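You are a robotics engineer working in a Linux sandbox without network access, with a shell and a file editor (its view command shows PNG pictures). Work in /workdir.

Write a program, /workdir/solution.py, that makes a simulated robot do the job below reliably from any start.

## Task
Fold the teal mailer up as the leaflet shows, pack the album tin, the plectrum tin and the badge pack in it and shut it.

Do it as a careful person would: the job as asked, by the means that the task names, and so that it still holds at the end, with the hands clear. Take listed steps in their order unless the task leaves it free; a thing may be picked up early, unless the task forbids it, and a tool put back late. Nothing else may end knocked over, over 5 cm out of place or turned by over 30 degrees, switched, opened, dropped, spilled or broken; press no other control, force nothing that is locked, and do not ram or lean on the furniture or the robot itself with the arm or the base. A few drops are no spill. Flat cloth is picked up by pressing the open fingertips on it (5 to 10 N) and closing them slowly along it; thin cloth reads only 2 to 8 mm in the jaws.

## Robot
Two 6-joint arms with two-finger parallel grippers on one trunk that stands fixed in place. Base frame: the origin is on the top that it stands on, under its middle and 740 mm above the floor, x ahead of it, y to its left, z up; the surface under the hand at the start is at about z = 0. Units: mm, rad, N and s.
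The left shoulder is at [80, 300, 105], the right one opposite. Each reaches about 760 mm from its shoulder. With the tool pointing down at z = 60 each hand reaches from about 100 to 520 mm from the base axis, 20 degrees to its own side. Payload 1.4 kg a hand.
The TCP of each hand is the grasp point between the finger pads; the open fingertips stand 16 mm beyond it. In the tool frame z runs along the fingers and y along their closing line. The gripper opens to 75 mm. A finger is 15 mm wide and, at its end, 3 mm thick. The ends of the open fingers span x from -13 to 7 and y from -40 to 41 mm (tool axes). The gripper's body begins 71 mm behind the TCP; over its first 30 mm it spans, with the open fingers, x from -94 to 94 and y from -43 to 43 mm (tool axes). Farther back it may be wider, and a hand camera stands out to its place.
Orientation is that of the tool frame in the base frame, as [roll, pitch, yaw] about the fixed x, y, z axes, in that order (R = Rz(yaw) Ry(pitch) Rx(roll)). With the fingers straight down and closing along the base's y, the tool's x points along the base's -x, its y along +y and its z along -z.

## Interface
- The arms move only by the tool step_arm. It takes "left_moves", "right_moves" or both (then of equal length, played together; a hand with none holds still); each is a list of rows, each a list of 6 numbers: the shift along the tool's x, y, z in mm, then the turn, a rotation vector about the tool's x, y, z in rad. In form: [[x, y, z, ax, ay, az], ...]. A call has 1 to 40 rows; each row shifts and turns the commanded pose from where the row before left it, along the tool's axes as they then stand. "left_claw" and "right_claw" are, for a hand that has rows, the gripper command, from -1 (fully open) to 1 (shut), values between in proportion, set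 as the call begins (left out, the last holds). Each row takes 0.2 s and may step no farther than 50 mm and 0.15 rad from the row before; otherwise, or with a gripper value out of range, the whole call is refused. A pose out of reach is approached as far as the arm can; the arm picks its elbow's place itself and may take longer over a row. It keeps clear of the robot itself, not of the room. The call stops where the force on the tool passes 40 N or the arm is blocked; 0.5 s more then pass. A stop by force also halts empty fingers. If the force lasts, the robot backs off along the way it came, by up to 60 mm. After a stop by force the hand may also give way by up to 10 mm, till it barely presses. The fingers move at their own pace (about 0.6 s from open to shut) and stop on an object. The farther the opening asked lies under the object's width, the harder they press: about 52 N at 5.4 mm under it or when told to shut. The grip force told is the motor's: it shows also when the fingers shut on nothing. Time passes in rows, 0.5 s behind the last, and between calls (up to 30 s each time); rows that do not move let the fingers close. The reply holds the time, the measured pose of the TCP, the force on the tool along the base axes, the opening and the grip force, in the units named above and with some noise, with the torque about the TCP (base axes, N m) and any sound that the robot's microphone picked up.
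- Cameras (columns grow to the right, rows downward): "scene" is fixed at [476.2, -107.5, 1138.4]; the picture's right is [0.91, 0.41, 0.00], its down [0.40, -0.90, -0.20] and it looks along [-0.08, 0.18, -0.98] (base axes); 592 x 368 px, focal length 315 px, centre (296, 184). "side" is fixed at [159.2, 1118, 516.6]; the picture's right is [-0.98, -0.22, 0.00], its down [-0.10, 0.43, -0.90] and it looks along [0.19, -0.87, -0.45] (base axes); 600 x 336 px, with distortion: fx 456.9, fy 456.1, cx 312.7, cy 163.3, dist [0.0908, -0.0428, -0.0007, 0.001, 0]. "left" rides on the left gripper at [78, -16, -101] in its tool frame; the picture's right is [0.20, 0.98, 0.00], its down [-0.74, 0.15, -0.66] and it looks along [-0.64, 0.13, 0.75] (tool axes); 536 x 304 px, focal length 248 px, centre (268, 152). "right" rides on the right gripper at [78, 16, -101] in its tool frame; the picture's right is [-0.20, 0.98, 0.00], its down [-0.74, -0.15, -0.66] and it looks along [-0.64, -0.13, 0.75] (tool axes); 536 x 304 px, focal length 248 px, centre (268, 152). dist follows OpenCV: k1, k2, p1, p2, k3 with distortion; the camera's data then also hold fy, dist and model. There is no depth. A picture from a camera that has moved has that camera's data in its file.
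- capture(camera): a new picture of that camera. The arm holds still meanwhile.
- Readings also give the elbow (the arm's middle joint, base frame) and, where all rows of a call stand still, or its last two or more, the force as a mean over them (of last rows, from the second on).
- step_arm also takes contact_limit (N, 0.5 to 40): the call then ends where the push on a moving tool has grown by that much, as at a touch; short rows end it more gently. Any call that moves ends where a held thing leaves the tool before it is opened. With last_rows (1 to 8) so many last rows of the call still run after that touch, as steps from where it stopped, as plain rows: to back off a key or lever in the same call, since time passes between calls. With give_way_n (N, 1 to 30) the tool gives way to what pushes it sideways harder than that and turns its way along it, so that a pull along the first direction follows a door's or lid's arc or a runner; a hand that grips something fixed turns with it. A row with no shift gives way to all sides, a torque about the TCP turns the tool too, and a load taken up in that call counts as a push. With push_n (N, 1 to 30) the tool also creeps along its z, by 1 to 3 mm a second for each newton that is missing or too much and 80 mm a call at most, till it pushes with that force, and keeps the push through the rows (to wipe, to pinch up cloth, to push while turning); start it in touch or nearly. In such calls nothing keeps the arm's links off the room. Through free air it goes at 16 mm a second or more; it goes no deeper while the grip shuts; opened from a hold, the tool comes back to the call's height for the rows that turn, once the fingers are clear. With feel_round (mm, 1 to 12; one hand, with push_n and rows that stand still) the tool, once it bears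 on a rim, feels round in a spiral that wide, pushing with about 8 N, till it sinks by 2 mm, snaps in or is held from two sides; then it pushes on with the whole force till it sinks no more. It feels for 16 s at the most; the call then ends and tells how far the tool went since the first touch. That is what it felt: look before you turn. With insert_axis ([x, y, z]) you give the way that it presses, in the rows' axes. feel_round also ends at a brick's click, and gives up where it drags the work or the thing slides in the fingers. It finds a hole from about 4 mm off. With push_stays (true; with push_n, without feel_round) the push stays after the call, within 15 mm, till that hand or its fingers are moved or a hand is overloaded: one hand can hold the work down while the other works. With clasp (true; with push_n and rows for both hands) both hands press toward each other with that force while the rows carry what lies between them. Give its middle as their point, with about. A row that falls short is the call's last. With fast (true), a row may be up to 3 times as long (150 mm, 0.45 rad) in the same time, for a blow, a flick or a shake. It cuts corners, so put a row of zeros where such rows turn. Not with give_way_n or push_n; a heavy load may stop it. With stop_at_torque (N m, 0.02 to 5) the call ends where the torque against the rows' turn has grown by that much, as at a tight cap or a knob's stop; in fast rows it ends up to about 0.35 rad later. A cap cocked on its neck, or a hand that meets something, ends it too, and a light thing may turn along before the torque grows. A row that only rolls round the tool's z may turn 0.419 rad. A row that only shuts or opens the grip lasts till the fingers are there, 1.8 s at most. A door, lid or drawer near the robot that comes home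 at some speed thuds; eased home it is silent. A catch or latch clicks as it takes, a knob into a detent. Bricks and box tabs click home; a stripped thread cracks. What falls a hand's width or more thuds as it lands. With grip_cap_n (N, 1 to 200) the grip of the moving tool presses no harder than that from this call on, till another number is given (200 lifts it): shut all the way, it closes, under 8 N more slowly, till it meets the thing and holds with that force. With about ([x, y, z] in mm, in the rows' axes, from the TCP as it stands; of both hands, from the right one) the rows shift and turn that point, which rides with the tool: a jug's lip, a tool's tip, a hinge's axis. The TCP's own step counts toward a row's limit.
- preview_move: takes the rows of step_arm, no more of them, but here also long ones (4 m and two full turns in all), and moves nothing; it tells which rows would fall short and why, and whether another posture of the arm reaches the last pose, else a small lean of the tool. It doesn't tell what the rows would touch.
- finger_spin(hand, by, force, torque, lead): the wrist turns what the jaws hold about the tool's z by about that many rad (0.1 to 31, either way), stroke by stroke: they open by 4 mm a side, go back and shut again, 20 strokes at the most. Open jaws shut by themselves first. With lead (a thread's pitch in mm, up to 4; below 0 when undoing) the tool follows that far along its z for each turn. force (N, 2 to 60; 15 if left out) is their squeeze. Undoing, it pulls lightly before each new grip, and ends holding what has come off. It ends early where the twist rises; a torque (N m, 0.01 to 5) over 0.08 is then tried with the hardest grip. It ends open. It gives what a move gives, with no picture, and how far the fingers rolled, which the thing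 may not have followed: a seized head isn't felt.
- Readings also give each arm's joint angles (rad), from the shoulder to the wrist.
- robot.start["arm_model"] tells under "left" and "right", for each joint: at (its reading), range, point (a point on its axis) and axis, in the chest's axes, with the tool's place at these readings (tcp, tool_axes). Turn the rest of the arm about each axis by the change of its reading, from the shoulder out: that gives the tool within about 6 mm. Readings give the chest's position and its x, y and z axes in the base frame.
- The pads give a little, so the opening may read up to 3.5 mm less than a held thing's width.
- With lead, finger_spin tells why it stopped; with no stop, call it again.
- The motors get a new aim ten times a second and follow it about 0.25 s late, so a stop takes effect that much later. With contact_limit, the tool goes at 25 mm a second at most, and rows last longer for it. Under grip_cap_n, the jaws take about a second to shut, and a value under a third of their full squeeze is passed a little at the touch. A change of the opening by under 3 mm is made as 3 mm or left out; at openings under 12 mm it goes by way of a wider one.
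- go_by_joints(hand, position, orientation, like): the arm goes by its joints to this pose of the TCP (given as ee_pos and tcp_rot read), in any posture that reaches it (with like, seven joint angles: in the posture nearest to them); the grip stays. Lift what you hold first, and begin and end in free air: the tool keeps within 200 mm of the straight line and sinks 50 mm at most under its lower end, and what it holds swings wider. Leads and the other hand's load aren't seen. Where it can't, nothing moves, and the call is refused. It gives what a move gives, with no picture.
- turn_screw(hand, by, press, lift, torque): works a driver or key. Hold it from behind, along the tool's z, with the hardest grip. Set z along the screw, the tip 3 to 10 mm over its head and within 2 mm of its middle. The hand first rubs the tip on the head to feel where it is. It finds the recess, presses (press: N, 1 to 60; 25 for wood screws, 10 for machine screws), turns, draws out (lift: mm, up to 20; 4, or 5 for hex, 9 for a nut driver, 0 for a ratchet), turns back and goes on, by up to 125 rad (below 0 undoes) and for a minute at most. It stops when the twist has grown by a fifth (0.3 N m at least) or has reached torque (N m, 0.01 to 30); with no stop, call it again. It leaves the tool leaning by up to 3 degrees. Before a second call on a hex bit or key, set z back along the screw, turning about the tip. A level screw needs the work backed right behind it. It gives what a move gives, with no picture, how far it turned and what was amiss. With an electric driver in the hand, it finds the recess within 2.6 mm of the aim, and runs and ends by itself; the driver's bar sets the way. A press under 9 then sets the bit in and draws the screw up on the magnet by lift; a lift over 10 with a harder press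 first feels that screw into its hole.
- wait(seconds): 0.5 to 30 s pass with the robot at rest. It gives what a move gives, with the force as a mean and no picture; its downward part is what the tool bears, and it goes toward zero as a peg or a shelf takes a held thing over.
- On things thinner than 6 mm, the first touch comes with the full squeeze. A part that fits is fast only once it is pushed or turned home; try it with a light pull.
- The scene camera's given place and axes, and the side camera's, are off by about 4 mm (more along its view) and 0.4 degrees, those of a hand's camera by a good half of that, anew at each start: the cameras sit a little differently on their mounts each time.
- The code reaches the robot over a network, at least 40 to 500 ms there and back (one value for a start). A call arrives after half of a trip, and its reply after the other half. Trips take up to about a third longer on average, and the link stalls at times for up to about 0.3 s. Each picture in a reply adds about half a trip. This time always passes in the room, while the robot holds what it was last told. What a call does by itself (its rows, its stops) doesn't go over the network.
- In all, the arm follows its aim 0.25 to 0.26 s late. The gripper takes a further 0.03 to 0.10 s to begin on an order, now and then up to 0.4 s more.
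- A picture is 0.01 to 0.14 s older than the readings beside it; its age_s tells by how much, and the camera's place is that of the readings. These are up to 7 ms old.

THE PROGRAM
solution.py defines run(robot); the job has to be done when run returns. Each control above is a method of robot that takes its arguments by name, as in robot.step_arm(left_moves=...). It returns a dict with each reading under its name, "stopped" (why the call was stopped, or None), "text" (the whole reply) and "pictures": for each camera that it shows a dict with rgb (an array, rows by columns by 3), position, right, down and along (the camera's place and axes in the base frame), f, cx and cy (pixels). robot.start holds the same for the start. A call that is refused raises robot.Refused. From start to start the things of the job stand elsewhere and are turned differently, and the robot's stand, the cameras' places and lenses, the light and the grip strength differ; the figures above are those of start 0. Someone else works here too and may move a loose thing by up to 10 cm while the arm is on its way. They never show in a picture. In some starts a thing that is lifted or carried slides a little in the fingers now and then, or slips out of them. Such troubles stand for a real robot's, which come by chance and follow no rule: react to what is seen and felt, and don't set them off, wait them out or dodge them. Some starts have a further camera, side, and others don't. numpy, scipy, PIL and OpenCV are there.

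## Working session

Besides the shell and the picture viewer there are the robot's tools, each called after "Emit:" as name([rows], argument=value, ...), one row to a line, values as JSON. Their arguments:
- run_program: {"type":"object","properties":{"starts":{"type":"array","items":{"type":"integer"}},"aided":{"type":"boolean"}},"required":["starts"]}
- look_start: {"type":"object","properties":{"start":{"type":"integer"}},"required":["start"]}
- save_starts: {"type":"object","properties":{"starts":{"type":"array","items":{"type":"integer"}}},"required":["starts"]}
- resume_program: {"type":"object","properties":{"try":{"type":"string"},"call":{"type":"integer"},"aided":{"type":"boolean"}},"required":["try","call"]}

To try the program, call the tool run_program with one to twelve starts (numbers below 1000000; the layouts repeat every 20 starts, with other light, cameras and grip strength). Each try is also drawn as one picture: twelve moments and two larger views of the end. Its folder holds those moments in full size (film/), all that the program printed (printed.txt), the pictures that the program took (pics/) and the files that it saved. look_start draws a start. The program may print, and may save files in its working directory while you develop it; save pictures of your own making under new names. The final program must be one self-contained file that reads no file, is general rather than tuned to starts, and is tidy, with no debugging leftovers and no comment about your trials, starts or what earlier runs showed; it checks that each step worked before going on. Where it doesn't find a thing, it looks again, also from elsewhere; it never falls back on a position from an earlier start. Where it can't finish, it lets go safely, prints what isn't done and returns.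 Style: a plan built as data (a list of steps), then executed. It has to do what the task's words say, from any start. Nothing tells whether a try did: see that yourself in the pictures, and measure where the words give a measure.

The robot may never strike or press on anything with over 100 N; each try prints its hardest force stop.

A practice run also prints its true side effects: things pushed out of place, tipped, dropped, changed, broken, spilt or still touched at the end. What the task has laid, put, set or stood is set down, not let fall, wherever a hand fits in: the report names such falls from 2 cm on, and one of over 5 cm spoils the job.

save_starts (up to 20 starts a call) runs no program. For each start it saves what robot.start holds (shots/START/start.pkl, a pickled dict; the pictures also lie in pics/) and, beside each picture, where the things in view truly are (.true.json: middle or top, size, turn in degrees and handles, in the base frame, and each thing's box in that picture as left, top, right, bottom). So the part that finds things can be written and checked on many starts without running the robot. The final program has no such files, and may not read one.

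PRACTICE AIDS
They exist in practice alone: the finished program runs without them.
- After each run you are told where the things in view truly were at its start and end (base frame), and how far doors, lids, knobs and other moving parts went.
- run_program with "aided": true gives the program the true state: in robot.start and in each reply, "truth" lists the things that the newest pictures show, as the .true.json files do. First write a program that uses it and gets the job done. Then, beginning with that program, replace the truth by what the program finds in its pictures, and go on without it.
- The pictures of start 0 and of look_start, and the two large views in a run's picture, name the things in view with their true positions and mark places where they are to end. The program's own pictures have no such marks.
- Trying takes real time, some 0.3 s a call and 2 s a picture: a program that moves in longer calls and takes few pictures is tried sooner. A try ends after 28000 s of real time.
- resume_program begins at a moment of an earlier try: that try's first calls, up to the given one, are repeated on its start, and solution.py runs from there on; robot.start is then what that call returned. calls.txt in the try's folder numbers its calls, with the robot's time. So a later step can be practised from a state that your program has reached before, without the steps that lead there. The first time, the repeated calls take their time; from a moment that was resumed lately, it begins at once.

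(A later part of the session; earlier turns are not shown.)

```bash
cd /workdir; sed -n 400,780p src/f_steps.py; cat src/g_plan.py
```

```text
    start_crease(rig, 'right', 'front', -25)
    axes = leaning(Y, 45, 180)
    for force in (19, 23, 26):
        rig.approach('right', 0, (-25, -155, 25), axes)
        rig.move('right', [rig.at((-25, -145, 4), axes), rig.at((-25, -119, 4), axes)], step=10)
        arc = [behind(rig, 'front', -25, axes, angle, 58, 4) for angle in (25, 40, 55, 70, 85, 100, 115, 130, 140)]
        rig.move('right', arc, lead=False)
        rig.move('right', [behind(rig, 'front', -25, axes, *press) for press in ((150, 58, 10), (160, 58, force))], 6, lead=False)
        rig.move('right', [rig.at((-25, y, z), axes) for y, z in ((-30, 45), (-70, 75), (-125, 105))])
        rig.belief.expect({'front': 80})
        rig.inspect('right', {'front': (0, 105)}, also={f'{hand} front ear': (-55, 10) for hand in HANDS})
        if rig.angle('front') > 72:
            return let_go(rig, 'left')
        start_crease(rig, 'right', 'front', -25)
    raise Trouble('the front wall does not stay up')


def fold_back(rig):
    """Carries lid and back wall over on one finger, and presses the crease till the wall stays upright.
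    The finger goes in under the lid first and slides outward as it rises, so that only the wall's crease gives."""
    if rig.angle('back') < 8:
        lift_tuck(rig)
    hold_down(rig, 'right', (-160, 15), leaning(X, 25, -90), 18)
    axes = leaning(-Y, 50, 180)

    def push(steps, step):
        rig.move('left', [behind(rig, 'back', -48, axes, *each) for each in steps], step, lead=False)
    for force in (27, 30, 32):
        if rig.angle('back') < 50:
            rig.approach('left', 0, (-48, 340, 35), axes)
            rig.move('left', [rig.at((-48, y, z), axes) for y, z in ((330, 4), (295, 4), (232, 9))], step=12)
            push([(angle, 170 + angle / 8, 1.3) for angle in (8, 16, 25, 35, 45, 55, 65, 80, 100)], 20)
            push([(angle, radius, 240 / radius) for angle, radius in ((95, 150), (92, 100), (90, 60))], 20)
        else:
            rig.approach('left', 0, (-48, 150, 55), axes)
        push([(angle, 58, 4) for angle in (90, 105, 120, 130, 140)], 15)
        push([(150, 58, 12), (155, 58, 20), (150, 58, 8), (155, 58, 20), (158, 58, force - 4)], 8)
        push([(155, 58, 10), (160, 58, force - 4), (162, 58, force)], 8)
        rig.move('left', [rig.at((-48, y, z), axes) for y, z in ((30, 42), (75, 62), (160, 85))])
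        rig.belief.expect({'back': 90, 'left back ear': -25, 'right back ear': -25})
        rig.inspect('left', {'back': (0, 108)}, also={'lid': (-15, 100)} | {f'{hand} back ear': (-55, 10) for hand in HANDS})
        if rig.angle('back') > 88:
            return let_go(rig, 'right')
    raise Trouble('the back wall does not stay upright')


# ---------------------------------------------------------------- holding the box by its front wall

def pinch_front(rig, hand, x, camera, forward):
    let_go(rig, hand)

    def grasp(radius):
        angle = rig.angle('front')
        return (x, -59 - radius * cs(angle)[0], 1.5 + radius * cs(angle)[1]), rx(90 - angle) @ upright(camera, forward), TCP
    rig.approach(hand, 49, *grasp(118))
    rig.move(hand, [rig.at(*grasp(100)), rig.at(*grasp(58))])
    rig.grip(hand, 0)
    require(1 < rig.width(hand) < 8, 'the front wall is not between the fingers')
    rig.hands[hand].pinch = (x, camera)
    rig.belief.loosen(3)


def hold_front(rig, hand):
    """Has this hand, and only this one, hold the front wall at its own side."""
    let_go(rig, OTHER[hand])
    grasp = (55 * SIDE[hand], 90 - 90 * SIDE[hand])
    if rig.hands[hand].pinch != grasp:
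        pinch_front(rig, hand, *grasp, 30)


def swing(rig, hand, point, axis, angle):
    """Turns the hand about an axis given in the mailer's frame."""
    place, axes = rig.belief.arm(hand).pose(rig.hands[hand].q)
    pivot = rig.at(point, np.eye(3))
    turn = turned(pivot.axes @ axis * np.radians(angle))
    rig.move(hand, [Aim(pivot.place + turn @ (place - pivot.place), turn @ axes, TCP)], step=6, rest=1)


def carry(rig, hand, goal, yaw):
    """Drags the box by its front wall."""
    rig.go_home(OTHER[hand])
    (origin, _), turn = rig.frame(), wrap(yaw - rig.belief.mean[5])
    place, axes = rig.belief.arm(hand).pose(rig.hands[hand].q)
    aims = [Aim(origin + (goal - origin) * f + rz(turn * f) @ (place - origin) + 2 * Z, rz(turn * f) @ axes, TCP)
            for f in np.linspace(0, 1, max(2, int(abs(turn) / 6), int(apart(goal, origin) / 15)) + 1)]
    rig.move(hand, aims + [raised(aims[-1], -2)], step=30, rest=1)
    rig.belief.lay(goal, yaw, 6)
    rig.inspect(OTHER[hand], also={'front': (55, 100), 'back': (60, 105)})


def turn_box(rig, slack=1):
    """Turns the box so that its front is toward the robot and a hand can work at each side, clear of the leaflet."""
    goal = vec(320, np.interp(rig.far, [600, 680], [-42, -20]), 0)
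    for _ in range(4):
        yaw = wrap(rig.belief.mean[5])
        if abs(yaw + 90) < 3 + 2 * slack and apart(rig.frame()[0], goal) < 12 * slack:
            return
        if yaw > -40:
            pinch_front(rig, 'right', -20, 180, 10)
            carry(rig, 'right', vec(320, -30, 0), -55)
        else:
            hold_front(rig, 'right')
            carry(rig, 'right', goal, -90)
    raise Trouble('the box does not turn with the hand')


# ---------------------------------------------------------------- ears and side walls

# Fingertip paths at the right side (x, y, z, down, back, roll); they are mirrored for the left.
EAR_PATHS = {
    'back ear': ([(185, 115, 65, 40, 12, -20), (122, 105, 26, 40, 12, -20), (133, 52, 24, 40, 12, -20),
                  (120, 29, 24, 40, 12, -20), (95, 22, 27, 40, 24, -20), (73, 33, 29, 40, 36, -20),
                  (62, 47, 28, 40, 36, -20), (58, 57, 26, 40, 36, -20), (56, 64, 25, 40, 36, -20)],
                 [(62, 25, 45, 40, 36, -20), (80, 10, 95, 40, 30, -20), (150, 0, 110, 40, 20, -20)]),
    'front ear': ([(160, -112, 70, 40, -15, 80), (122, -102, 40, 40, -15, 80), (133, -54, 36, 40, -15, 80),
                   (120, -31, 36, 40, -15, 80), (95, -22, 37, 40, -15, 80), (73, -28, 37, 40, -15, 80),
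                   (62, -41, 36, 40, -24, 80), (58, -52, 36, 40, -24, 80), (56, -60, 36, 40, -24, 80)],
                  [(62, -25, 50, 40, -20, 80), (80, -10, 100, 40, -15, 80), (150, 0, 110, 40, -15, 80)])}


def sweep_finger(rig, hand, path):
    there, back = ([((SIDE[hand] * x, y, z), inward(hand, *angles)) for x, y, z, *angles in leg] for leg in path)
    rig.approach(hand, 0, *there[0])
    rig.move(hand, [rig.at(*pose) for pose in there], step=12, rest=1)
    rig.move(hand, [rig.at(*pose) for pose in back])


def fold_ear(rig, hand, ear):
    """Sweeps an ear round until it lies against its own wall; it springs back to about a right angle."""
    crease = f'{hand} {ear}'
    for _ in range(3):
        if rig.angle(crease) < 72:
            hold_front(rig, OTHER[hand])
            sweep_finger(rig, hand, EAR_PATHS[ear])
            rig.belief.expect({crease: 83})
            rig.inspect(hand, {crease: (-50, 110)}, also={'back': (55, 105)})
    require(rig.angle(crease) >= 72, f'the {crease} does not stay in')


def square_up(rig, hand):
    """Sets front and back wall just short of upright: the side wall has to pass over their ears, but between
    the two of them and in front of the wing."""
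    holder, best = OTHER[hand], 86.5
    hold_front(rig, holder)
    for _ in range(6):
        rig.inspect(hand, {'front': (60, 100), 'back': (55, 105)})
        if abs(rig.angle('front') - best) > 2.5:
            swing(rig, holder, (0, -59, 1.5), X, rig.angle('front') - best)
            rig.belief.expect({'front': best})
        elif abs(rig.angle('back') - best) > 2.7:
            nudge_back(rig, hand, best)
        else:
            return


def nudge_back(rig, hand, angle):
    """Tilts the back wall to this angle by pushing on the wing, from behind or from the front."""
    def on_wing(back):
        R, t = rig.belief.mailer().folded({'back': back}).frames[hand + ' wing']
        return rig.local(R @ (SIDE[hand] * 128, 198, 0) + t)[1:]
    (y0, z0), (y1, z1) = on_wing(rig.angle('back')), on_wing(angle)
    way, slant0, slant1 = (1, 20, 10) if angle > rig.angle('back') else (-1, 35, 35)
    there = [(x, y0 + 26 * way, z0, 35, slant0, 0) for x in (190, 130)] + [(128, y1 + 6 * way, z1, 35, slant1, 0)]
    sweep_finger(rig, hand, (there, [(x, y1 + 34 * way, z1, 35, slant1, 0) for x in (128, 200)]))
    rig.belief.expect({'back': angle})


def roll_wall(rig, hand):
    """Raises a side wall and rolls it over the ears and down inside, with the open hand astride it."""
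    side, holder = SIDE[hand], OTHER[hand]

    def pose(x, z, tilt, opening=0, forward=10, push=(0, 0)):
        """For the outer fingertip."""
        return (side * x, -12, z), ry(side * tilt) @ upright(-90, forward), (0, side * opening / 2, 16), (side * push[0], 0, push[1])

    def go(poses, step=12, **options):
        rig.move(hand, [rig.at(*each) for each in poses], step, **options)

    def under(angle):
        return 98.3 + 128 * cs(angle)[0] + 4 * cs(angle)[1], 1.5 + 128 * cs(angle)[1] - 4 * cs(angle)[0]

    def over(angle):
        return 95 - 52 * cs(angle)[1] + 4 * cs(angle)[0], 74.5 + 52 * cs(angle)[0] + 4 * cs(angle)[1]
    rig.approach(hand, 0, *pose(275, 45, 55))
    go([pose(272, 12, 55)])
    swing(rig, holder, (-side * 98, 0, 0), Y, -side * 7)
    go([pose(228, 12, 55), pose(*under(12), 55)])
    swing(rig, holder, (-side * 98, 0, 0), Y, side * 7)
    go([pose(*under(angle), 55) for angle in (22, 35)])
    go([pose(*under(35), 55, OPEN)], opening=OPEN)
    go([pose(*under(angle), 45, OPEN) for angle in (50, 65, 80, 90, 98)], 14)
    go([pose(*over(angle), tilt, OPEN, 28, -2 * np.array(cs(angle))) for angle, tilt in ((30, 38), (50, 28), (70, 18), (90, 8))])
    go([pose(x, z, 0, OPEN, 28, (1, -3)) for x, z in ((44, 65), (45, 52), (49, 38), (56, 25))], 10)


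def latch(rig, hand):
    """Pinches the rolled wall flat, then draws it down with a light grip until both tabs click into the floor."""
    def go(z, force=0, step=10, **options):
        rig.move(hand, [rig.at((SIDE[hand] * 95, -12, z), upright(-90, 28), push=-force * Z)], step, **options)
    own = rig.hands[hand]
    own.clicks, own.pinch = 0, 'side wall'
    for cap in (200, 35, 35):
        go(32, opening=0, cap=cap, rest=4)
        rig.grip(hand, 15)
        if own.clicks < 2:
            rig.grip(hand, 0, cap=8, rows=6)
        for force in (16, 24, 28):
            if own.clicks < 2:
                go(27, force, 5, rest=1, lead=False)
        if own.clicks >= 2:
            break
        go(30)
    place, axes = rig.belief.arm(hand).pose(own.read_joints(rig.readings))
    rig.move(hand, [Aim(place + 3 * Z, axes, TCP)], step=10)
    rig.grip(hand, 38, rows=4)
    own.pinch = None
    go(105, step=20)


def fold_side(rig, hand):
    if rig.hands[hand].clicks < 2:
        turn_box(rig, 2)
        for ear in EAR_PATHS:
            fold_ear(rig, hand, ear)
        square_up(rig, hand)
        roll_wall(rig, hand)
        latch(rig, hand)
    latched = {f'{hand} outer': 90, f'{hand} top': 80, f'{hand} inner': 99, f'{hand} front ear': 90, f'{hand} back ear': 90}
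    rig.belief.expect(latched, 1)
    if rig.hands[hand].clicks < 2:
        rig.inspect(hand, {f'{hand} outer': (0, 100), f'{hand} top': (0, 95), f'{hand} inner': (0, 105)})
        raise Trouble(f'the tabs of the {hand} wall did not click')
    rig.belief.fast += latched
    rig.inspect(hand)
    let_go(rig, OTHER[hand])


# ---------------------------------------------------------------- the lid

HANDLE = (-58, 61, 130), inward('left', 15, 0, 90)      # where the left hand pinches the upright lid and its wing


def lid_crease(rig):
    back = rig.angle('back')
    return vec(0, 60.5 + 72.8 * cs(back)[0], 1.5 + 72.8 * cs(back)[1])


def lid_lean(rig):
    return rig.angle('lid') + rig.angle('back') - 90


def on_lid(rig, lean, place, axes, point=TIP, push=TCP):
    """An aim given for the lid standing upright, as it is when the lid leans that far forward."""
    return rig.at(lid_crease(rig) + rx(lean) @ (vec(*place) - (0, 60.5, 74.3)), rx(lean) @ axes, point, push)


def fold_left_wing(rig):
    """Folds the left wing flat on the lid with the open hand, and keeps the two pinched as a handle."""
    turn_box(rig, 2)
    hold_front(rig, 'right')
    (_, _, z), axes = HANDLE
    finger = (0, -OPEN / 2 * np.sign(axes[1, 1]), 16)

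    def at_wing(angle, radius=48):
        return rig.at((-87 - radius * cs(angle)[0], 64 - radius * cs(angle)[1], z), axes, finger)
    rig.approach('left', OPEN, (-178, 95, z), inward('left', 28, 15, 90), finger)
    rig.move('left', [at_wing(-28, 52)] + [at_wing(angle) for angle in (0, 20, 45, 70, 90, 110, 125, 135)], step=14)
    rig.move('left', [on_lid(rig, 0, *HANDLE)], step=30, opening=13, rest=4)
    rig.hands['left'].pinch = 'wing'
    rig.belief.expect({'left wing': 162, 'lid': 90 - rig.angle('back')})
    let_go(rig, 'right')


def fold_right_wing(rig):
    """Pushes the right wing in and holds it there while the left hand lowers the lid far enough to catch it."""
    def at_wing(angle, lean=0, radius=46):
        place = (87 + radius * cs(angle)[0] + 4 * cs(angle)[1], 64 - radius * cs(angle)[1] + 4 * cs(angle)[0], 134)
        return on_lid(rig, lean, place, rx(-lean) @ inward('right', 30, np.interp(angle, [-25, 90], [0, 15]), 70))

    def handle(lean):
        return on_lid(rig, lean, *HANDLE)
    rig.approach('right', 0, (178, 92, 134), inward('right', 30, 15, 70))
    rig.move('right', [at_wing(-28, 0, 52)] + [at_wing(angle) for angle in (0, 20, 45, 70, 90, 112)], step=14)
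    leans = range(5, 41, 5)
    rig.move_both({'left': [handle(lean) for lean in leans], 'right': [at_wing(112, lean) for lean in leans]}, step=25)
    last = at_wing(112, 40)
    rig.move_both({'left': [handle(45)], 'right': [last._replace(place=last.place + rig.frame()[1] @ (70, -10, 25))]}, step=20)
    rig.belief.expect({'right wing': 90, 'lid': 135 - rig.angle('back')})
    rig.inspect('right', {'lid': (20, 65)}, also={'tuck': (-5, 100), 'right wing': (-10, 115)})


def tilt_lid(rig, lean, pushes):
    """Turns the hands that hold the lid about its crease, each with its push."""
    pivot, tracks = rig.at(lid_crease(rig), np.eye(3)), {}
    turns = [turned(pivot.axes @ X * np.radians(angle)) for angle in np.linspace(0, lean - lid_lean(rig), 6)[1:]]
    for hand, push in pushes.items():
        place, axes = rig.belief.arm(hand).pose(rig.hands[hand].q)
        tracks[hand] = rig.track(hand, [Aim(pivot.place + T @ (place - pivot.place), T @ axes, TCP, push) for T in turns], 30)
    rig.play(tracks, rest=1)
    rig.belief.expect({'lid': lean + 90 - rig.angle('back')})


def bend_tuck(rig, narrowest):
    """Bends the tuck flap under with one finger of the right hand, and then squeezes it toward the lid."""
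    R, lean = rig.frame()[1], lid_lean(rig)
    finger = vec(0, -OPEN / 2 * np.sign(upright(0)[1, 1]), 16)

    def on_tuck(bend, radius):
        c, s = cs(bend)
        return on_lid(rig, lean, (25, 60.5 - radius * s + 2 * c, 189.3 + radius * c + 2 * s), np.eye(3)).place

    def pushing(bend, force):
        slope = lean + bend
        axes = rx(np.interp(slope, [50, 125], [15, 0])) @ upright(0, np.interp(slope, [50, 125], [45, 35]))
        return Aim(on_tuck(bend, 54), R @ axes, finger, R @ vec(0, -cs(slope)[0], -cs(slope)[1]) * force)

    def astride(bend):
        low, high = on_tuck(bend, 48), on_lid(rig, lean, (25, 62.5, 141.3), np.eye(3)).place
        _, y, z = (high - low) @ R
        return Aim((low + high) / 2, R @ rx(np.degrees(np.arctan2(z, y))) @ upright(0, 35), TIP, -3 * Z)
    rig.travel('right', rig.at((25, -48, 222), rx(15) @ upright(0, 48), finger), OPEN)
    rig.move('right', [pushing(-5, 0)] + [pushing(bend, 4.5) for bend in (10, 30, 50, 65, 82)], step=14)
    for bend, opening in zip((90, 100, 110, 120, 128), np.linspace(71, narrowest, 5)):
        rig.move('right', [astride(bend)], 8, opening=opening, rest=1)


def tuck_in(rig):
    """Both hands lower the lid, the right one with the tuck flap bent under, till its edge is behind the front wall."""
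    require(rig.hands['left'].pinch == 'wing', 'the left hand has lost the lid')
    for narrowest in (39, 35, 31, 31):
        if lid_lean(rig) > 50:
            tilt_lid(rig, 43, {'left': TCP})
            rig.inspect('right', {'lid': (20, 65)}, also={'tuck': (20, 115)})
        bend_tuck(rig, narrowest)
        tilt_lid(rig, 67, {'left': TCP, 'right': -3 * Z})
        place, axes = rig.belief.arm('right').pose(rig.hands['right'].q)
        rig.move('right', [Aim(place + 5 * Z, axes, TCP)], opening=62, rest=3)
        rig.move('right', [Aim(place + rig.frame()[1] @ (32, -14, 52), axes @ ry(12), TCP)], step=20)
        rig.belief.expect({'tuck': 105})
        rig.inspect('right', {'lid': (35, 90)}, 10, also={'tuck': (20, 120)})
        if lid_lean(rig) > 61 and rig.angle('tuck') > 88:
            return
    raise Trouble('the tuck flap does not go in behind the front wall')


def shut_lid(rig):
    """The right hand takes the lid over from the left one, and presses it home."""
    axes = inward('right', 52, 10, 90)

    def on_top(lean, force=0, above=0):
        return on_lid(rig, lean, (45, 62.5 + above, 162), rx(-lean) @ axes, TIP, -force * Z)
    for force in (16, 22):
        lean = lid_lean(rig)
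        rig.travel('right', on_top(lean, above=35), 0)
        rig.move('right', [on_top(lean + 2, 3)], step=10)
        if rig.hands['left'].pinch:
            R, (place, held) = rig.frame()[1] @ rx(lean), rig.belief.arm('left').pose(rig.hands['left'].q)
            rig.move('left', [Aim(place + R @ (0, 4, 0), held, TCP)], opening=24, rest=3)
            rig.move('left', [Aim(place + R @ (-58, 6, 0), turned(R @ Y * .2) @ held, TCP)])
            rig.hands['left'].pinch = None
            rig.belief.expect({'left wing': 100})
            rig.go_home('left')
        rig.move('right', [on_top(*each) for each in ((max(lean, 78), 5), (88, 6), (90, 11), (90, force))], step=8, rest=1)
        rig.move('right', [on_top(90), on_top(90, above=35), rig.at((140, -20, 150), axes)], step=10)
        rig.belief.expect({'lid': 180 - rig.angle('back'), 'tuck': 89}, 3)
        rig.inspect('right', {'lid': (20, 95)})
        if lid_lean(rig) > 81:
            return
    raise Trouble('the lid does not stay shut')


def clear_hands(rig):
    for hand in HANDS:
        let_go(rig, hand)
        rig.go_home(hand)


# ---------------------------------------------------------------- the plan

PLAN = [
    ('find the mailer', find_mailer),
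    ('line the cameras up', calibrate, 3),
    ('find the far edge of the table', survey),
    ('lay the things aside', clear_table),
    ('slide the mailer into place', slide),
    ('line the cameras up there', calibrate, 4),
    ('lift the edge of the tuck flap', lift_tuck),
    ('fold up the front wall', fold_front),
    ('fold up the back wall', fold_back),
    ('turn the box', turn_box),
    ('fold in the left back ear', fold_ear, 'left', 'back ear'),
    ('fold in the left front ear', fold_ear, 'left', 'front ear'),
    ('fold in the right back ear', fold_ear, 'right', 'back ear'),
    ('fold in the right front ear', fold_ear, 'right', 'front ear'),
    ('roll the right wall', fold_side, 'right'),
    ('roll the left wall', fold_side, 'left'),
    ('pack the album tin', pack, 'album tin'),
    ('pack the plectrum tin', pack, 'plectrum tin'),
    ('pack the badge pack', pack, 'badge pack'),
    ('fold the left wing', fold_left_wing),
    ('fold the right wing', fold_right_wing),
    ('tuck the flap in', tuck_in),
    ('shut the lid', shut_lid),
    ('take the hands away', clear_hands),
]
TRIES = 3


def recover(rig):
    """Frees the hands after a mishap. The left one keeps the lid, which it could not take hold of again."""
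    for hand, own in rig.hands.items():
        if own.item and not holds(rig, own.item.name):
            own.item = None
        if own.pinch != 'wing':
            if own.pinch:
                let_go(rig, hand)
            rig.back_out(hand)
        if own.item:
            put_in_row(rig)


def perform(rig, what, action, *arguments):
    """Tries a step a few times; a thing that slips out of the fingers is taken up again more often than that."""
    spent = 0
    while spent < TRIES:
        try:
            if spent:
                recover(rig)
            action(rig, *arguments)
            return True
        except Trouble as trouble:
            print(f'Trying to {what}: {trouble}.')
            spent += .25 if isinstance(trouble, Slip) else 1
    return False


def run(robot):
    rig = Rig(robot)
    for index, step in enumerate(PLAN):
        if not perform(rig, *step):
            perform(rig, 'let go', recover)
            perform(rig, *PLAN[-1])
            print('Not done:', '; '.join(what for what, *_ in PLAN[index:-1]))
            return
    print('The mailer is folded, packed and shut.')
```

```bash
cd /workdir; cat src/c_view.py src/d_belief.py
```

```text
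# ---------------------------------------------------------------- pictures

TEAL = .13


class Camera:
    """Where a camera is believed to be, and the balls of the robot that may be in its way."""

    def __init__(self, name, picture):
        self.name, self.f = name, picture['f']
        self.centre, self.size = vec(picture['cx'], picture['cy']) - .5, np.array(picture['rgb'].shape[1::-1])
        self.told = (np.array(picture['position'], float),
                     squared_up(np.array([picture['right'], picture['down'], picture['along']]).T))
        self.place, self.axes = self.told
        self.joints = self.balls = None

    def project(self, points):
        local = (points - self.place) @ self.axes
        depth = np.maximum(local[..., 2], 1)
        return self.centre + self.f * local[..., :2] / depth[..., None], local[..., 2]

    def rays(self, pixels):
        pixels = (np.asarray(pixels, float) - self.centre) / self.f
        return np.concatenate([pixels, np.ones_like(pixels[..., :1])], -1) @ self.axes.T

    def on_plane(self, pixels, height):
        rays = self.rays(pixels)
        return self.place + rays * (height - self.place[2]) / np.minimum(rays[..., 2:], -1e-3)

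    def hidden(self, points):
        """Whether the robot may stand between the camera and each point."""
        centres, radii = self.balls
        ways, centres = points - self.place, centres - self.place
        far, spread = np.linalg.norm(ways, axis=1, keepdims=True), np.linalg.norm(centres, axis=1)
        radii = radii + 2.5 + .008 * spread
        centres, radii, spread = (a[spread > radii + 12] for a in (centres, radii, spread))
        along = ways / far @ centres.T
        return ((along > np.sqrt(spread ** 2 - radii ** 2)) & (along < far)).any(1)

    def outline(self, points):
        """The picture of a convex solid, cut off just before the camera."""
        depth = self.project(points)[1] - 15
        front, behind = np.nonzero(depth > 0)[0], np.nonzero(depth <= 0)[0]
        cuts = [points[a] + (points[b] - points[a]) * depth[a] / (depth[a] - depth[b]) for a in front for b in behind]
        if len(front):
            return cv2.convexHull(self.project(np.array([*points[front], *cuts]))[0].astype(np.float32))[:, 0]

    def silhouette(self, solids, border=0):
        mask = np.zeros(self.size[::-1] + 2 * border, np.uint8)
        for hull in map(self.outline, solids):
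            if hull is not None:
                cv2.fillConvexPoly(mask, ((hull + border) * 8).round().astype(np.int32), 1, shift=3)
        return mask


class View(Camera):
    """A picture, with how teal each pixel is."""

    def __init__(self, name, picture):
        super().__init__(name, picture)
        self.rgb = np.ascontiguousarray(picture['rgb'])
        if picture.get('dist') is not None:
            (cx, cy), f = self.centre, self.f
            lens = np.array([[f, 0, cx], [0, picture.get('fy', f), cy], [0, 0, 1]])
            plain = np.array([[f, 0, cx], [0, f, cy], [0, 0, 1]])
            self.rgb = cv2.undistort(self.rgb, lens, np.array(picture['dist']), None, plain)
        red, green, blue = cv2.split(cv2.GaussianBlur(self.rgb.astype(np.float32), (0, 0), .6))
        self.excess = green - red - np.maximum(blue - 1.15 * green, 0) * 1.5
        self.teal = self.excess / (green + red + 12)
        self.covered = None

    def evidence(self, mask):
        """+1 in the mask, 0 where the robot may hide what is sought, -1 elsewhere."""
        if self.covered is None:
            columns, rows = (np.arange(2.5, n, 6) for n in self.size)
            points = self.place + 2000 * self.rays(np.stack(np.meshgrid(columns, rows), -1).reshape(-1, 2))
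            coarse = self.hidden(points).reshape(len(rows), -1).astype(np.uint8)
            self.covered = cv2.resize(cv2.dilate(coarse, np.ones((2, 2))), tuple(self.size)) > 0
        return np.where(mask, 1, np.where(self.covered, 0, -1)).astype(np.float32)

    def card(self, mailer, border=0):
        return self.silhouette([slab.corners @ R.T + t for slab, R, t in mailer.slabs], border)

    def best_shift(self, mailer, reach):
        """The shift in pixels that lays the mailer's silhouette best on the teal, and its score."""
        card = self.card(mailer, reach).astype(np.float32)
        template = 2 * card - cv2.dilate(card, np.ones((9, 9)))
        _, best, _, where = cv2.minMaxLoc(cv2.matchTemplate(template, self.evidence(self.teal > TEAL), cv2.TM_CCORR))
        return reach - vec(*where), best

    def sample(self, image, pixels):
        pixels = pixels.astype(np.float32)
        return cv2.remap(image, pixels[..., 0], pixels[..., 1], cv2.INTER_LINEAR, borderMode=cv2.BORDER_REPLICATE)


def far_edge(view):
    """How far ahead the table ends: where the colour changes all across it. None if the view does not show that."""
    xs = np.arange(500, 820, 4)
    grid = np.array([[(x, y, 0) for y in range(-440, 181, 10)] for x in xs])
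    pixels, depth = view.project(grid)
    shown = (depth > 40) & (pixels > 1).all(2) & (pixels < view.size - 2).all(2)
    shown &= ~view.hidden(grid.reshape(-1, 3)).reshape(shown.shape)
    colours = view.sample(view.rgb, pixels).astype(float)
    change = apart(colours[6:], colours[:-6]) / (apart(colours[:-6], 0) + 20)
    scores = [np.percentile(row[both], 25) if both.sum() > 18 else 0 for row, both in zip(change, shown[6:] & shown[:-6])]
    return np.mean(xs[3:-3][scores > .8 * np.max(scores)]) if np.max(scores) > .14 else None


class Edges:
    """The points where a camera should see teal end: against the room, or at the brown cut of the card."""

    def __init__(self, camera, mailer, crease=None):
        self.camera, self.mailer = camera, mailer
        rows = []
        for index, (panel, R, t) in enumerate(mailer.slabs):
            if crease is None or crease in panel.hangs_on:
                face, count = R[:, 2] * np.sign((camera.place - t) @ R[:, 2]), len(panel.points)
                rows.append(np.c_[panel.points @ R.T + t + face * CARD / 2, panel.normals @ R.T,
                                  np.tile(face, (count, 1)), panel.cut, np.full(count, index)])
        rows = np.vstack(rows)
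        pixels, depth = camera.project(rows[:, :3])
        keep = (depth > 40) & (pixels > 4).all(1) & (pixels < camera.size - 5).all(1)
        keep[keep] = ~camera.hidden(rows[keep, :3])
        rows, pixels, depth = rows[keep], pixels[keep], depth[keep]
        points, outward, face = rows[:, :3], rows[:, 3:6], rows[:, 6:9]
        along = camera.project(points + np.cross(outward, face))[0] - pixels
        along /= np.linalg.norm(along, axis=1, keepdims=True) + 1e-9
        across = along[:, ::-1] * (1, -1)
        inward = ((camera.project(points - 25 * outward)[0] - pixels) * across).sum(1)
        across *= -np.sign(inward)[:, None]
        strip = np.maximum(((camera.project(points - CARD * face)[0] - pixels) * across).sum(1), 0)
        solids = Solids(mailer.slabs)

        def card_at(step):
            return solids.first_hit(camera.place, camera.rays(pixels + np.reshape(step, (-1, 1)) * across))
        seen = (card_at(-.3) > depth - 2.3) & (np.abs(card_at(-2.5) - depth) < 30) & (np.abs(inward) > 3)
        bare = np.isinf(card_at(strip + 1.5)) & np.isinf(card_at(strip + 4))
        keep = seen & (bare | (rows[:, 9] > 0) & (strip > 1.5))
        self.points, self.panel, self.depth = points[keep], rows[keep, 10].astype(int), depth[keep]
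        self.pixels, self.across, self.along = pixels[keep], across[keep], along[keep]
        self.noise = 2 * np.hypot(.6, .5 * camera.f / self.depth)

    def offsets(self, reach):
        """How many pixels farther out the nearest true edge lies at each point; inf where there is none."""
        if not len(self.pixels):
            return np.zeros(0)
        view, steps = self.camera, np.arange(-reach - 3, reach + 3.1, .5)
        line = self.pixels[:, None] + steps[:, None] * self.across[:, None]
        excess, teal = (np.mean([view.sample(image, line + k * self.along[:, None]) for k in (-1.5, 0, 1.5)], 0)
                        for image in (view.excess, view.teal))
        fall = np.zeros_like(excess)
        fall[:, 2:-2] = excess[:, :-4] - excess[:, 4:]
        before, here, after = fall[:, 5:-7], fall[:, 6:-6], fall[:, 7:-5]
        inside = np.maximum(teal[:, :-12], teal[:, 2:-10])
        outside = np.minimum(teal[:, 8:-4], teal[:, 10:-2])
        is_edge = (here >= before) & (here > after) & (here > 4) & (inside > TEAL) & (outside < .5 * inside)
        is_edge &= here > .25 * excess[:, 2:-10]
        offsets = steps[6:-6] + .25 * (before - after) / np.minimum(before - 2 * here + after, -1e-6)
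        offsets = np.where(is_edge, offsets, np.inf)
        return offsets[np.arange(len(offsets)), np.abs(offsets).argmin(1)]

    def gradients(self):
        """How the offsets shrink with the mailer's shift, turn and creases, and with the camera's shift and turn."""
        camera = self.camera
        local = np.c_[self.across, -(self.across * (self.pixels - camera.centre)).sum(1) / camera.f]
        pull = local @ camera.axes.T * (camera.f / self.depth)[:, None]
        moment = np.cross(self.points, pull)
        hinges = [(R @ panel.axis, R @ panel.crease + t) for panel, R, t in self.mailer.slabs[1:]]
        axes, points = np.array(hinges).transpose(1, 0, 2)
        creases = np.radians(moment @ axes.T - pull @ np.cross(axes, points).T) * SWUNG[self.panel]
        own = np.c_[pull, np.radians(moment - np.cross(self.mailer.place, pull)), creases]
        return own, -np.c_[pull, moment - np.cross(camera.place, pull)]


# ---------------------------------------------------------------- the things to pack

THICK = 16
Kind = namedtuple('Kind', 'length width hue spread saturation')
KINDS = {'album tin': Kind(95, 56, 0, 14, .5), 'plectrum tin': Kind(75, 48, 44, 14, .58),
         'badge pack': Kind(70, 45, 214, 16, .36)}
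TABLE = (vec(-40, -530), vec(740, 450))


class Item:
    def __init__(self, name, centre, yaw):
        self.name, self.kind, self.centre, self.yaw = name, KINDS[name], vec(*centre), yaw

    def slab(self):
        length, width = self.kind.length / 2, self.kind.width / 2
        return Slab(rect(-length, length, -width, width), THICK), rz(self.yaw), self.centre

    def corners(self):
        signs = np.array([(x, y, z) for x in (-.5, .5) for y in (-.5, .5) for z in (-.5, .5)])
        return signs * (self.kind.length, self.kind.width, THICK) @ rz(self.yaw).T + self.centre


def spot(view, name, rests_at=0, paleness=1):
    """The thing as this view shows it, lying flat at that height, or None. Glare may make it paler."""
    kind = KINDS[name]
    hue, saturation, value = cv2.split(cv2.cvtColor(cv2.blur(view.rgb, (2, 2), anchor=(0, 0)).astype(np.float32) / 255,
                                                    cv2.COLOR_RGB2HSV))
    mask = (np.abs(wrap(hue - kind.hue)) < kind.spread) & (saturation > kind.saturation / paleness)
    mask &= value > (.1 if paleness == 1 else .4)
    lettering = 2 * int(np.clip(18 * view.f / view.place[2], 3, 7)) + 1
    mask = cv2.morphologyEx(mask.astype(np.uint8), cv2.MORPH_CLOSE, np.ones((lettering, lettering)))
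    found = []
    for blob in cv2.findContours(mask, cv2.RETR_EXTERNAL, cv2.CHAIN_APPROX_SIMPLE)[0]:
        hull = cv2.convexHull(blob)[:, 0]
        flat = view.on_plane(hull + .5, rests_at + THICK * .7)[:, :2].astype(np.float32)
        middle, (along, across), yaw = cv2.minAreaRect(flat)
        if .4 < along * across / (kind.length * kind.width) < 2.2 and ((TABLE[0] < middle) & (middle < TABLE[1])).all():
            shape = cv2.fillConvexPoly(np.zeros_like(mask), hull, 1)
            if mask[shape > 0].mean() > .6:
                found += [fit_item(view, shape, name, vec(*middle, yaw + turn), rests_at) for turn in (0, 90)]
    overlap, item = max(found, key=lambda pair: pair[0], default=(0, None))
    if overlap > (.72 if paleness == 1 else .8):
        return item
    return spot(view, name, rests_at, 1.7) if paleness == 1 else None


def fit_item(view, shape, name, guess, rests_at):
    """Lays the thing's silhouette on a coloured shape, and tells what share of the two is common."""
    evidence = view.evidence(shape > 0)
    evidence[(evidence < 0) & (cv2.dilate(shape, np.ones((3, 3))) > 0)] = -.3

    def item(pose):
        return Item(name, (*pose[:2], rests_at + THICK / 2), pose[2])

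    def picture(pose):
        hull = view.outline(item(pose).corners()) - .5
        hull += (hull.mean(0) - hull) * .5 / np.abs(hull - hull.mean(0)).max(0)
        return evidence[cv2.fillConvexPoly(np.zeros_like(shape), (hull * 8).round().astype(np.int32), 1, shift=3) > 0]
    pose, score = guess, picture(guess).sum()
    for step in (6, 6, 4, 3, 2, 2, 1, 1):
        for change in np.vstack([np.eye(3), -np.eye(3)]) * step:
            trial = picture(pose + change).sum()
            if trial > score:
                pose, score = pose + change, trial
    under = picture(pose)
    return (under > 0).sum() / (shape.sum() - under[under < 0].sum() + .3 * (under == 0).sum()), item(pose)


# ---------------------------------------------------------------- what is known

class Belief:
    """The mailer's pose and creases, and how far the scene camera and the arms are off, as one Gaussian.

    An arm's errors are those of its joints' zeros, its base's place and axes, and its camera's place and axes."""
    POSE, FOLDS = np.arange(6), 6 + np.arange(len(CREASES))
    PARTS = {'scene': 22 + np.arange(6), 'left': 28 + np.arange(18), 'right': 46 + np.arange(18)}
    ARM = np.r_[np.radians([1.5] * 3 + [2] * 3), 5, 3, 2, np.radians([.5, .8, .1]), 1.6, 1.6, 1.8, np.radians([.25] * 3)]
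    SPREAD = np.r_[10, 10, .5, .3, .3, 3, [1] * len(CREASES), 6, 6, 8, np.radians([.5] * 3), ARM, ARM]
    WOBBLE = {'scene': np.r_[[.5] * 3, np.radians([.03] * 3)], 'hand': np.r_[[1.] * 3, np.radians([.25] * 3)]}

    def __init__(self, arms):
        self.arms = arms
        self.mean, self.cov = np.zeros(len(self.SPREAD)), np.diag(self.SPREAD ** 2)
        self.mean[0] = 300
        self.tally = np.zeros((2, 2, len(PANELS)))     # edge points found and sought: by a hand's camera, by all
        self.fast = []                                 # creases that can't move any more

    def mailer(self, mean=None):
        mean = self.mean if mean is None else mean
        axes = turned(np.radians([mean[3], mean[4], 0])) @ rz(mean[5])
        return Mailer(mean[:3].copy(), axes, dict(zip(CREASES, mean[self.FOLDS])))

    def arm(self, hand):
        return self.arms[hand].off_by(self.mean[self.PARTS[hand]])

    def index(self, crease):
        return self.FOLDS[CREASES.index(crease)]

    def reset(self, index, value, spread):
        self.cov[index, :] = self.cov[:, index] = 0
        self.mean[index], self.cov[index, index] = value, np.square(spread)

    def expect(self, angles, spread=5):
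        for crease, angle in angles.items():
            self.reset(self.index(crease), angle, spread)

    def lay(self, place, yaw, spread):
        self.reset(self.POSE, vec(*place[:2], 0, 0, 0, yaw), vec(spread, spread, .5, .3, .3, spread / 3))

    def loosen(self, slip):
        """The mailer was handled: it may have slid that far, and its raised panels may have given a little."""
        grown = np.zeros(len(self.mean))
        grown[[0, 1, 5]] = slip, slip, slip / 3
        grown[self.FOLDS] = np.where(np.abs(self.mean[self.FOLDS]) > 3, 1 + slip / 3, .15)
        grown[[self.index(crease) for crease in self.fast]] = 0
        grown[22:] = .02 * self.SPREAD[22:]
        self.cov = self.cov + np.diag(grown ** 2)
        self.reset([2, 3, 4], 0, vec(.6, .4, .4))

    def aim(self, camera, mean, wobble=np.zeros(6)):
        """Puts the camera where the errors have it; returns how its shift and turn follow from them."""
        (place, axes), errors = camera.told, mean[self.PARTS[camera.name]]
        chain = np.zeros((6, len(self.mean)))
        if camera.name == 'scene':
            place, axes = place + errors[:3], turned(errors[3:]) @ axes
            chain[:, self.PARTS['scene']] = np.eye(6)
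        else:
            (read, true), arm = camera.joints, self.arms[camera.name].off_by(errors)
            (p0, R0), (p, R) = self.arms[camera.name].pose(read), arm.pose(true)
            place, axes = p + R @ ((place - p0) @ R0 + errors[12:15]), R @ turned(errors[15:]) @ R0.T @ axes
            base = np.eye(6)
            base[:3, 3:] = np.cross(np.eye(3), place - arm.base).T
            chain[:, self.PARTS[camera.name]] = np.hstack([arm.jacobian(true, place), base, block_diag(R, R)])
        camera.place, camera.axes = place + wobble[:3], turned(wobble[3:]) @ axes
        return chain

    def wobble(self, camera):
        return self.WOBBLE['scene' if camera.name == 'scene' else 'hand']

    def slopes(self, edges, chain):
        own, by_camera = edges.gradients()
        slopes = by_camera @ chain
        slopes[:, :own.shape[1]] += own
        return slopes, by_camera

    def gain(self, camera, wanted):
        """How much a picture from this camera would tell about the wanted entries."""
        chain = self.aim(camera, self.mean)
        edges = Edges(camera, self.mailer())
        J = np.hstack(self.slopes(edges, chain)) / edges.noise[:, None]
        after = np.linalg.inv(block_diag(np.linalg.inv(self.cov), np.diag(self.wobble(camera) ** -2.)) + J.T @ J)
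        part = np.ix_(wanted, wanted)
        return (np.linalg.slogdet(self.cov[part])[1] - np.linalg.slogdet(after[part])[1]) / 2

    def search(self, view, reach, turn):
        """Seeks the mailer's silhouette in the scene picture, that far from where it was."""
        self.aim(view, self.mean)
        mailer = self.mailer()
        for reach, turns in ((reach, np.arange(-turn, turn + 1, 6)), (40, np.arange(-6, 7, 2))):
            pixel, depth = view.project(mailer.place)
            fits = [(*view.best_shift(mailer.moved(0, t), int(reach * view.f / depth)), t) for t in turns]
            shift, _, turn = max(fits, key=lambda fit: fit[1])
            mailer = mailer.moved(view.on_plane(pixel + shift, 0) - mailer.place * (1, 1, 0), turn)
        self.lay(mailer.place, mailer.yaw, 8)

    def sweep(self, views, mailer, crease, low, high):
        """The angle of a crease that agrees best with the views."""
        lever = PANELS[crease].length * (3 if crease in ('back', 'lid') or 'outer' in crease else 1)
        angles = np.arange(low, high + 1, min(np.degrees(4.5 / lever), 4))
        scores = -6 * np.log1p(((angles - self.mean[self.index(crease)]) / 12) ** 2)
        for view in views:
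            evidence = view.evidence(view.teal > TEAL)
            area = (view.project(mailer.frames['floor'][1])[1] / view.f) ** 2 / 120
            for i, angle in enumerate(angles):
                trial = mailer.folded({crease: angle})
                offsets = Edges(view, trial, crease).offsets(4)
                scores[i] += area * np.vdot(view.card(trial), evidence) + (1.5 * np.exp(-offsets ** 2 / 12) - .5).sum()
        return angles[scores.argmax()]

    def fit(self, views, mean, wobbles, reaches):
        """Gauss-Newton rounds on the edges, each seeking them less far; returns the state and its covariance."""
        size = len(self.mean)
        prior = block_diag(np.linalg.inv(self.cov), *(np.diag(self.wobble(view) ** -2.) for view in views))
        state, centre = np.r_[mean, wobbles.ravel()], np.r_[self.mean, np.zeros(wobbles.size)]
        cov = np.linalg.inv(prior)
        for round_, reach in enumerate(reaches):
            mailer, rows = self.mailer(state), []
            for i, view in enumerate(views):
                own = slice(size + 6 * i, size + 6 * i + 6)
                chain = self.aim(view, state, state[own])
                edges = Edges(view, mailer)
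                J = np.zeros((len(edges.noise), len(state)))
                J[:, :size], J[:, own] = self.slopes(edges, chain)
                rows.append(np.c_[edges.offsets(reach if view.name != 'scene' else reach / 2 + 1), edges.noise, J])
            rows = np.vstack(rows)
            rows = rows[np.isfinite(rows[:, 0])]
            folds = rows[:, 2:][:, self.FOLDS]
            doubt = np.sqrt(((folds @ cov[np.ix_(self.FOLDS, self.FOLDS)]) * folds).sum(1))
            rows = rows[doubt < 2 * reach]
            offsets, noise, J, step = rows[:, 0], rows[:, 1], rows[:, 2:], np.zeros(len(state))
            for _ in range(4):
                weights = noise ** -2. / (1 + ((offsets - J @ step) / (.3 * reach + .3)) ** 2)
                information = prior + (J.T * weights) @ J
                step = np.linalg.solve(information, (J.T * weights) @ offsets + prior @ (centre - state))
            state, cov = state + step, np.linalg.inv(information)
        for i, view in enumerate(views):
            self.aim(view, state, state[size + 6 * i:size + 6 * i + 6])
        return state[:size], state[size:].reshape(-1, 6), cov[:size, :size]

    def absorb(self, views, watch):
        """Takes the views in; watch gives the range of each crease that may have changed. False if they don't fit."""
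        before = self.mean.copy(), self.cov.copy()
        wobbles = np.zeros((len(views), 6))
        for view, wobble in zip(views, wobbles):
            chain = self.aim(view, self.mean)
            if np.trace((chain @ self.cov @ chain.T)[3:, 3:]) > np.radians(1.2) ** 2:
                shift, _ = view.best_shift(self.mailer(), 40)
                wobble[3:] = view.axes @ vec(shift[1], -shift[0], 0) / view.f
        mean = self.mean
        if watch:
            self.expect({crease: self.mean[self.index(crease)] for crease in watch}, 60)
            mean, wobbles, _ = self.fit(views, mean, wobbles, (10, 6, 4))
            mean[self.FOLDS] = np.where(np.isin(CREASES, list(watch)), self.mean[self.FOLDS], mean[self.FOLDS])
            for crease in sorted(watch, key=CREASES.index):
                mean[self.index(crease)] = self.sweep(views, self.mailer(mean), crease, *watch[crease])
                self.expect({crease: mean[self.index(crease)]}, 4)
        self.mean, _, self.cov = self.fit(views, mean, wobbles, (6, 4, 3, 2) if watch else (14, 10, 6, 4, 3, 2))
        seen = [Edges(view, self.mailer()) for view in views]
        found = [np.abs(edges.offsets(3)) < 2.2 for edges in seen]
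        counts = np.array([[np.bincount(edges.panel, weights, len(PANELS)) for weights in (hits, np.ones(len(hits)))]
                           for edges, hits in zip(seen, found)])
        self.tally = np.array([counts[[view.name in HANDS for view in views]].sum(0), counts.sum(0)])
        if any(hits.sum() < .55 * len(hits) - 8 for hits in found):
            self.mean, self.cov = before
            return False
        return True

    def sure_of(self, crease):
        (near, _), (found, sought) = self.tally @ SWUNG[:, CREASES.index(crease)]
        return (near >= 8 or found >= 45) and found >= .6 * sought and self.cov[self.index(crease), self.index(crease)] < 2.5 ** 2

    def misfits(self):
        """Creases whose panels are not where the last pictures were expected to show them."""
        found, sought = self.tally[0] @ SWUNG
        return [crease for crease, hits, count in zip(CREASES, found, sought)
                if hits < .4 * count - 5 and crease not in self.fast]
```

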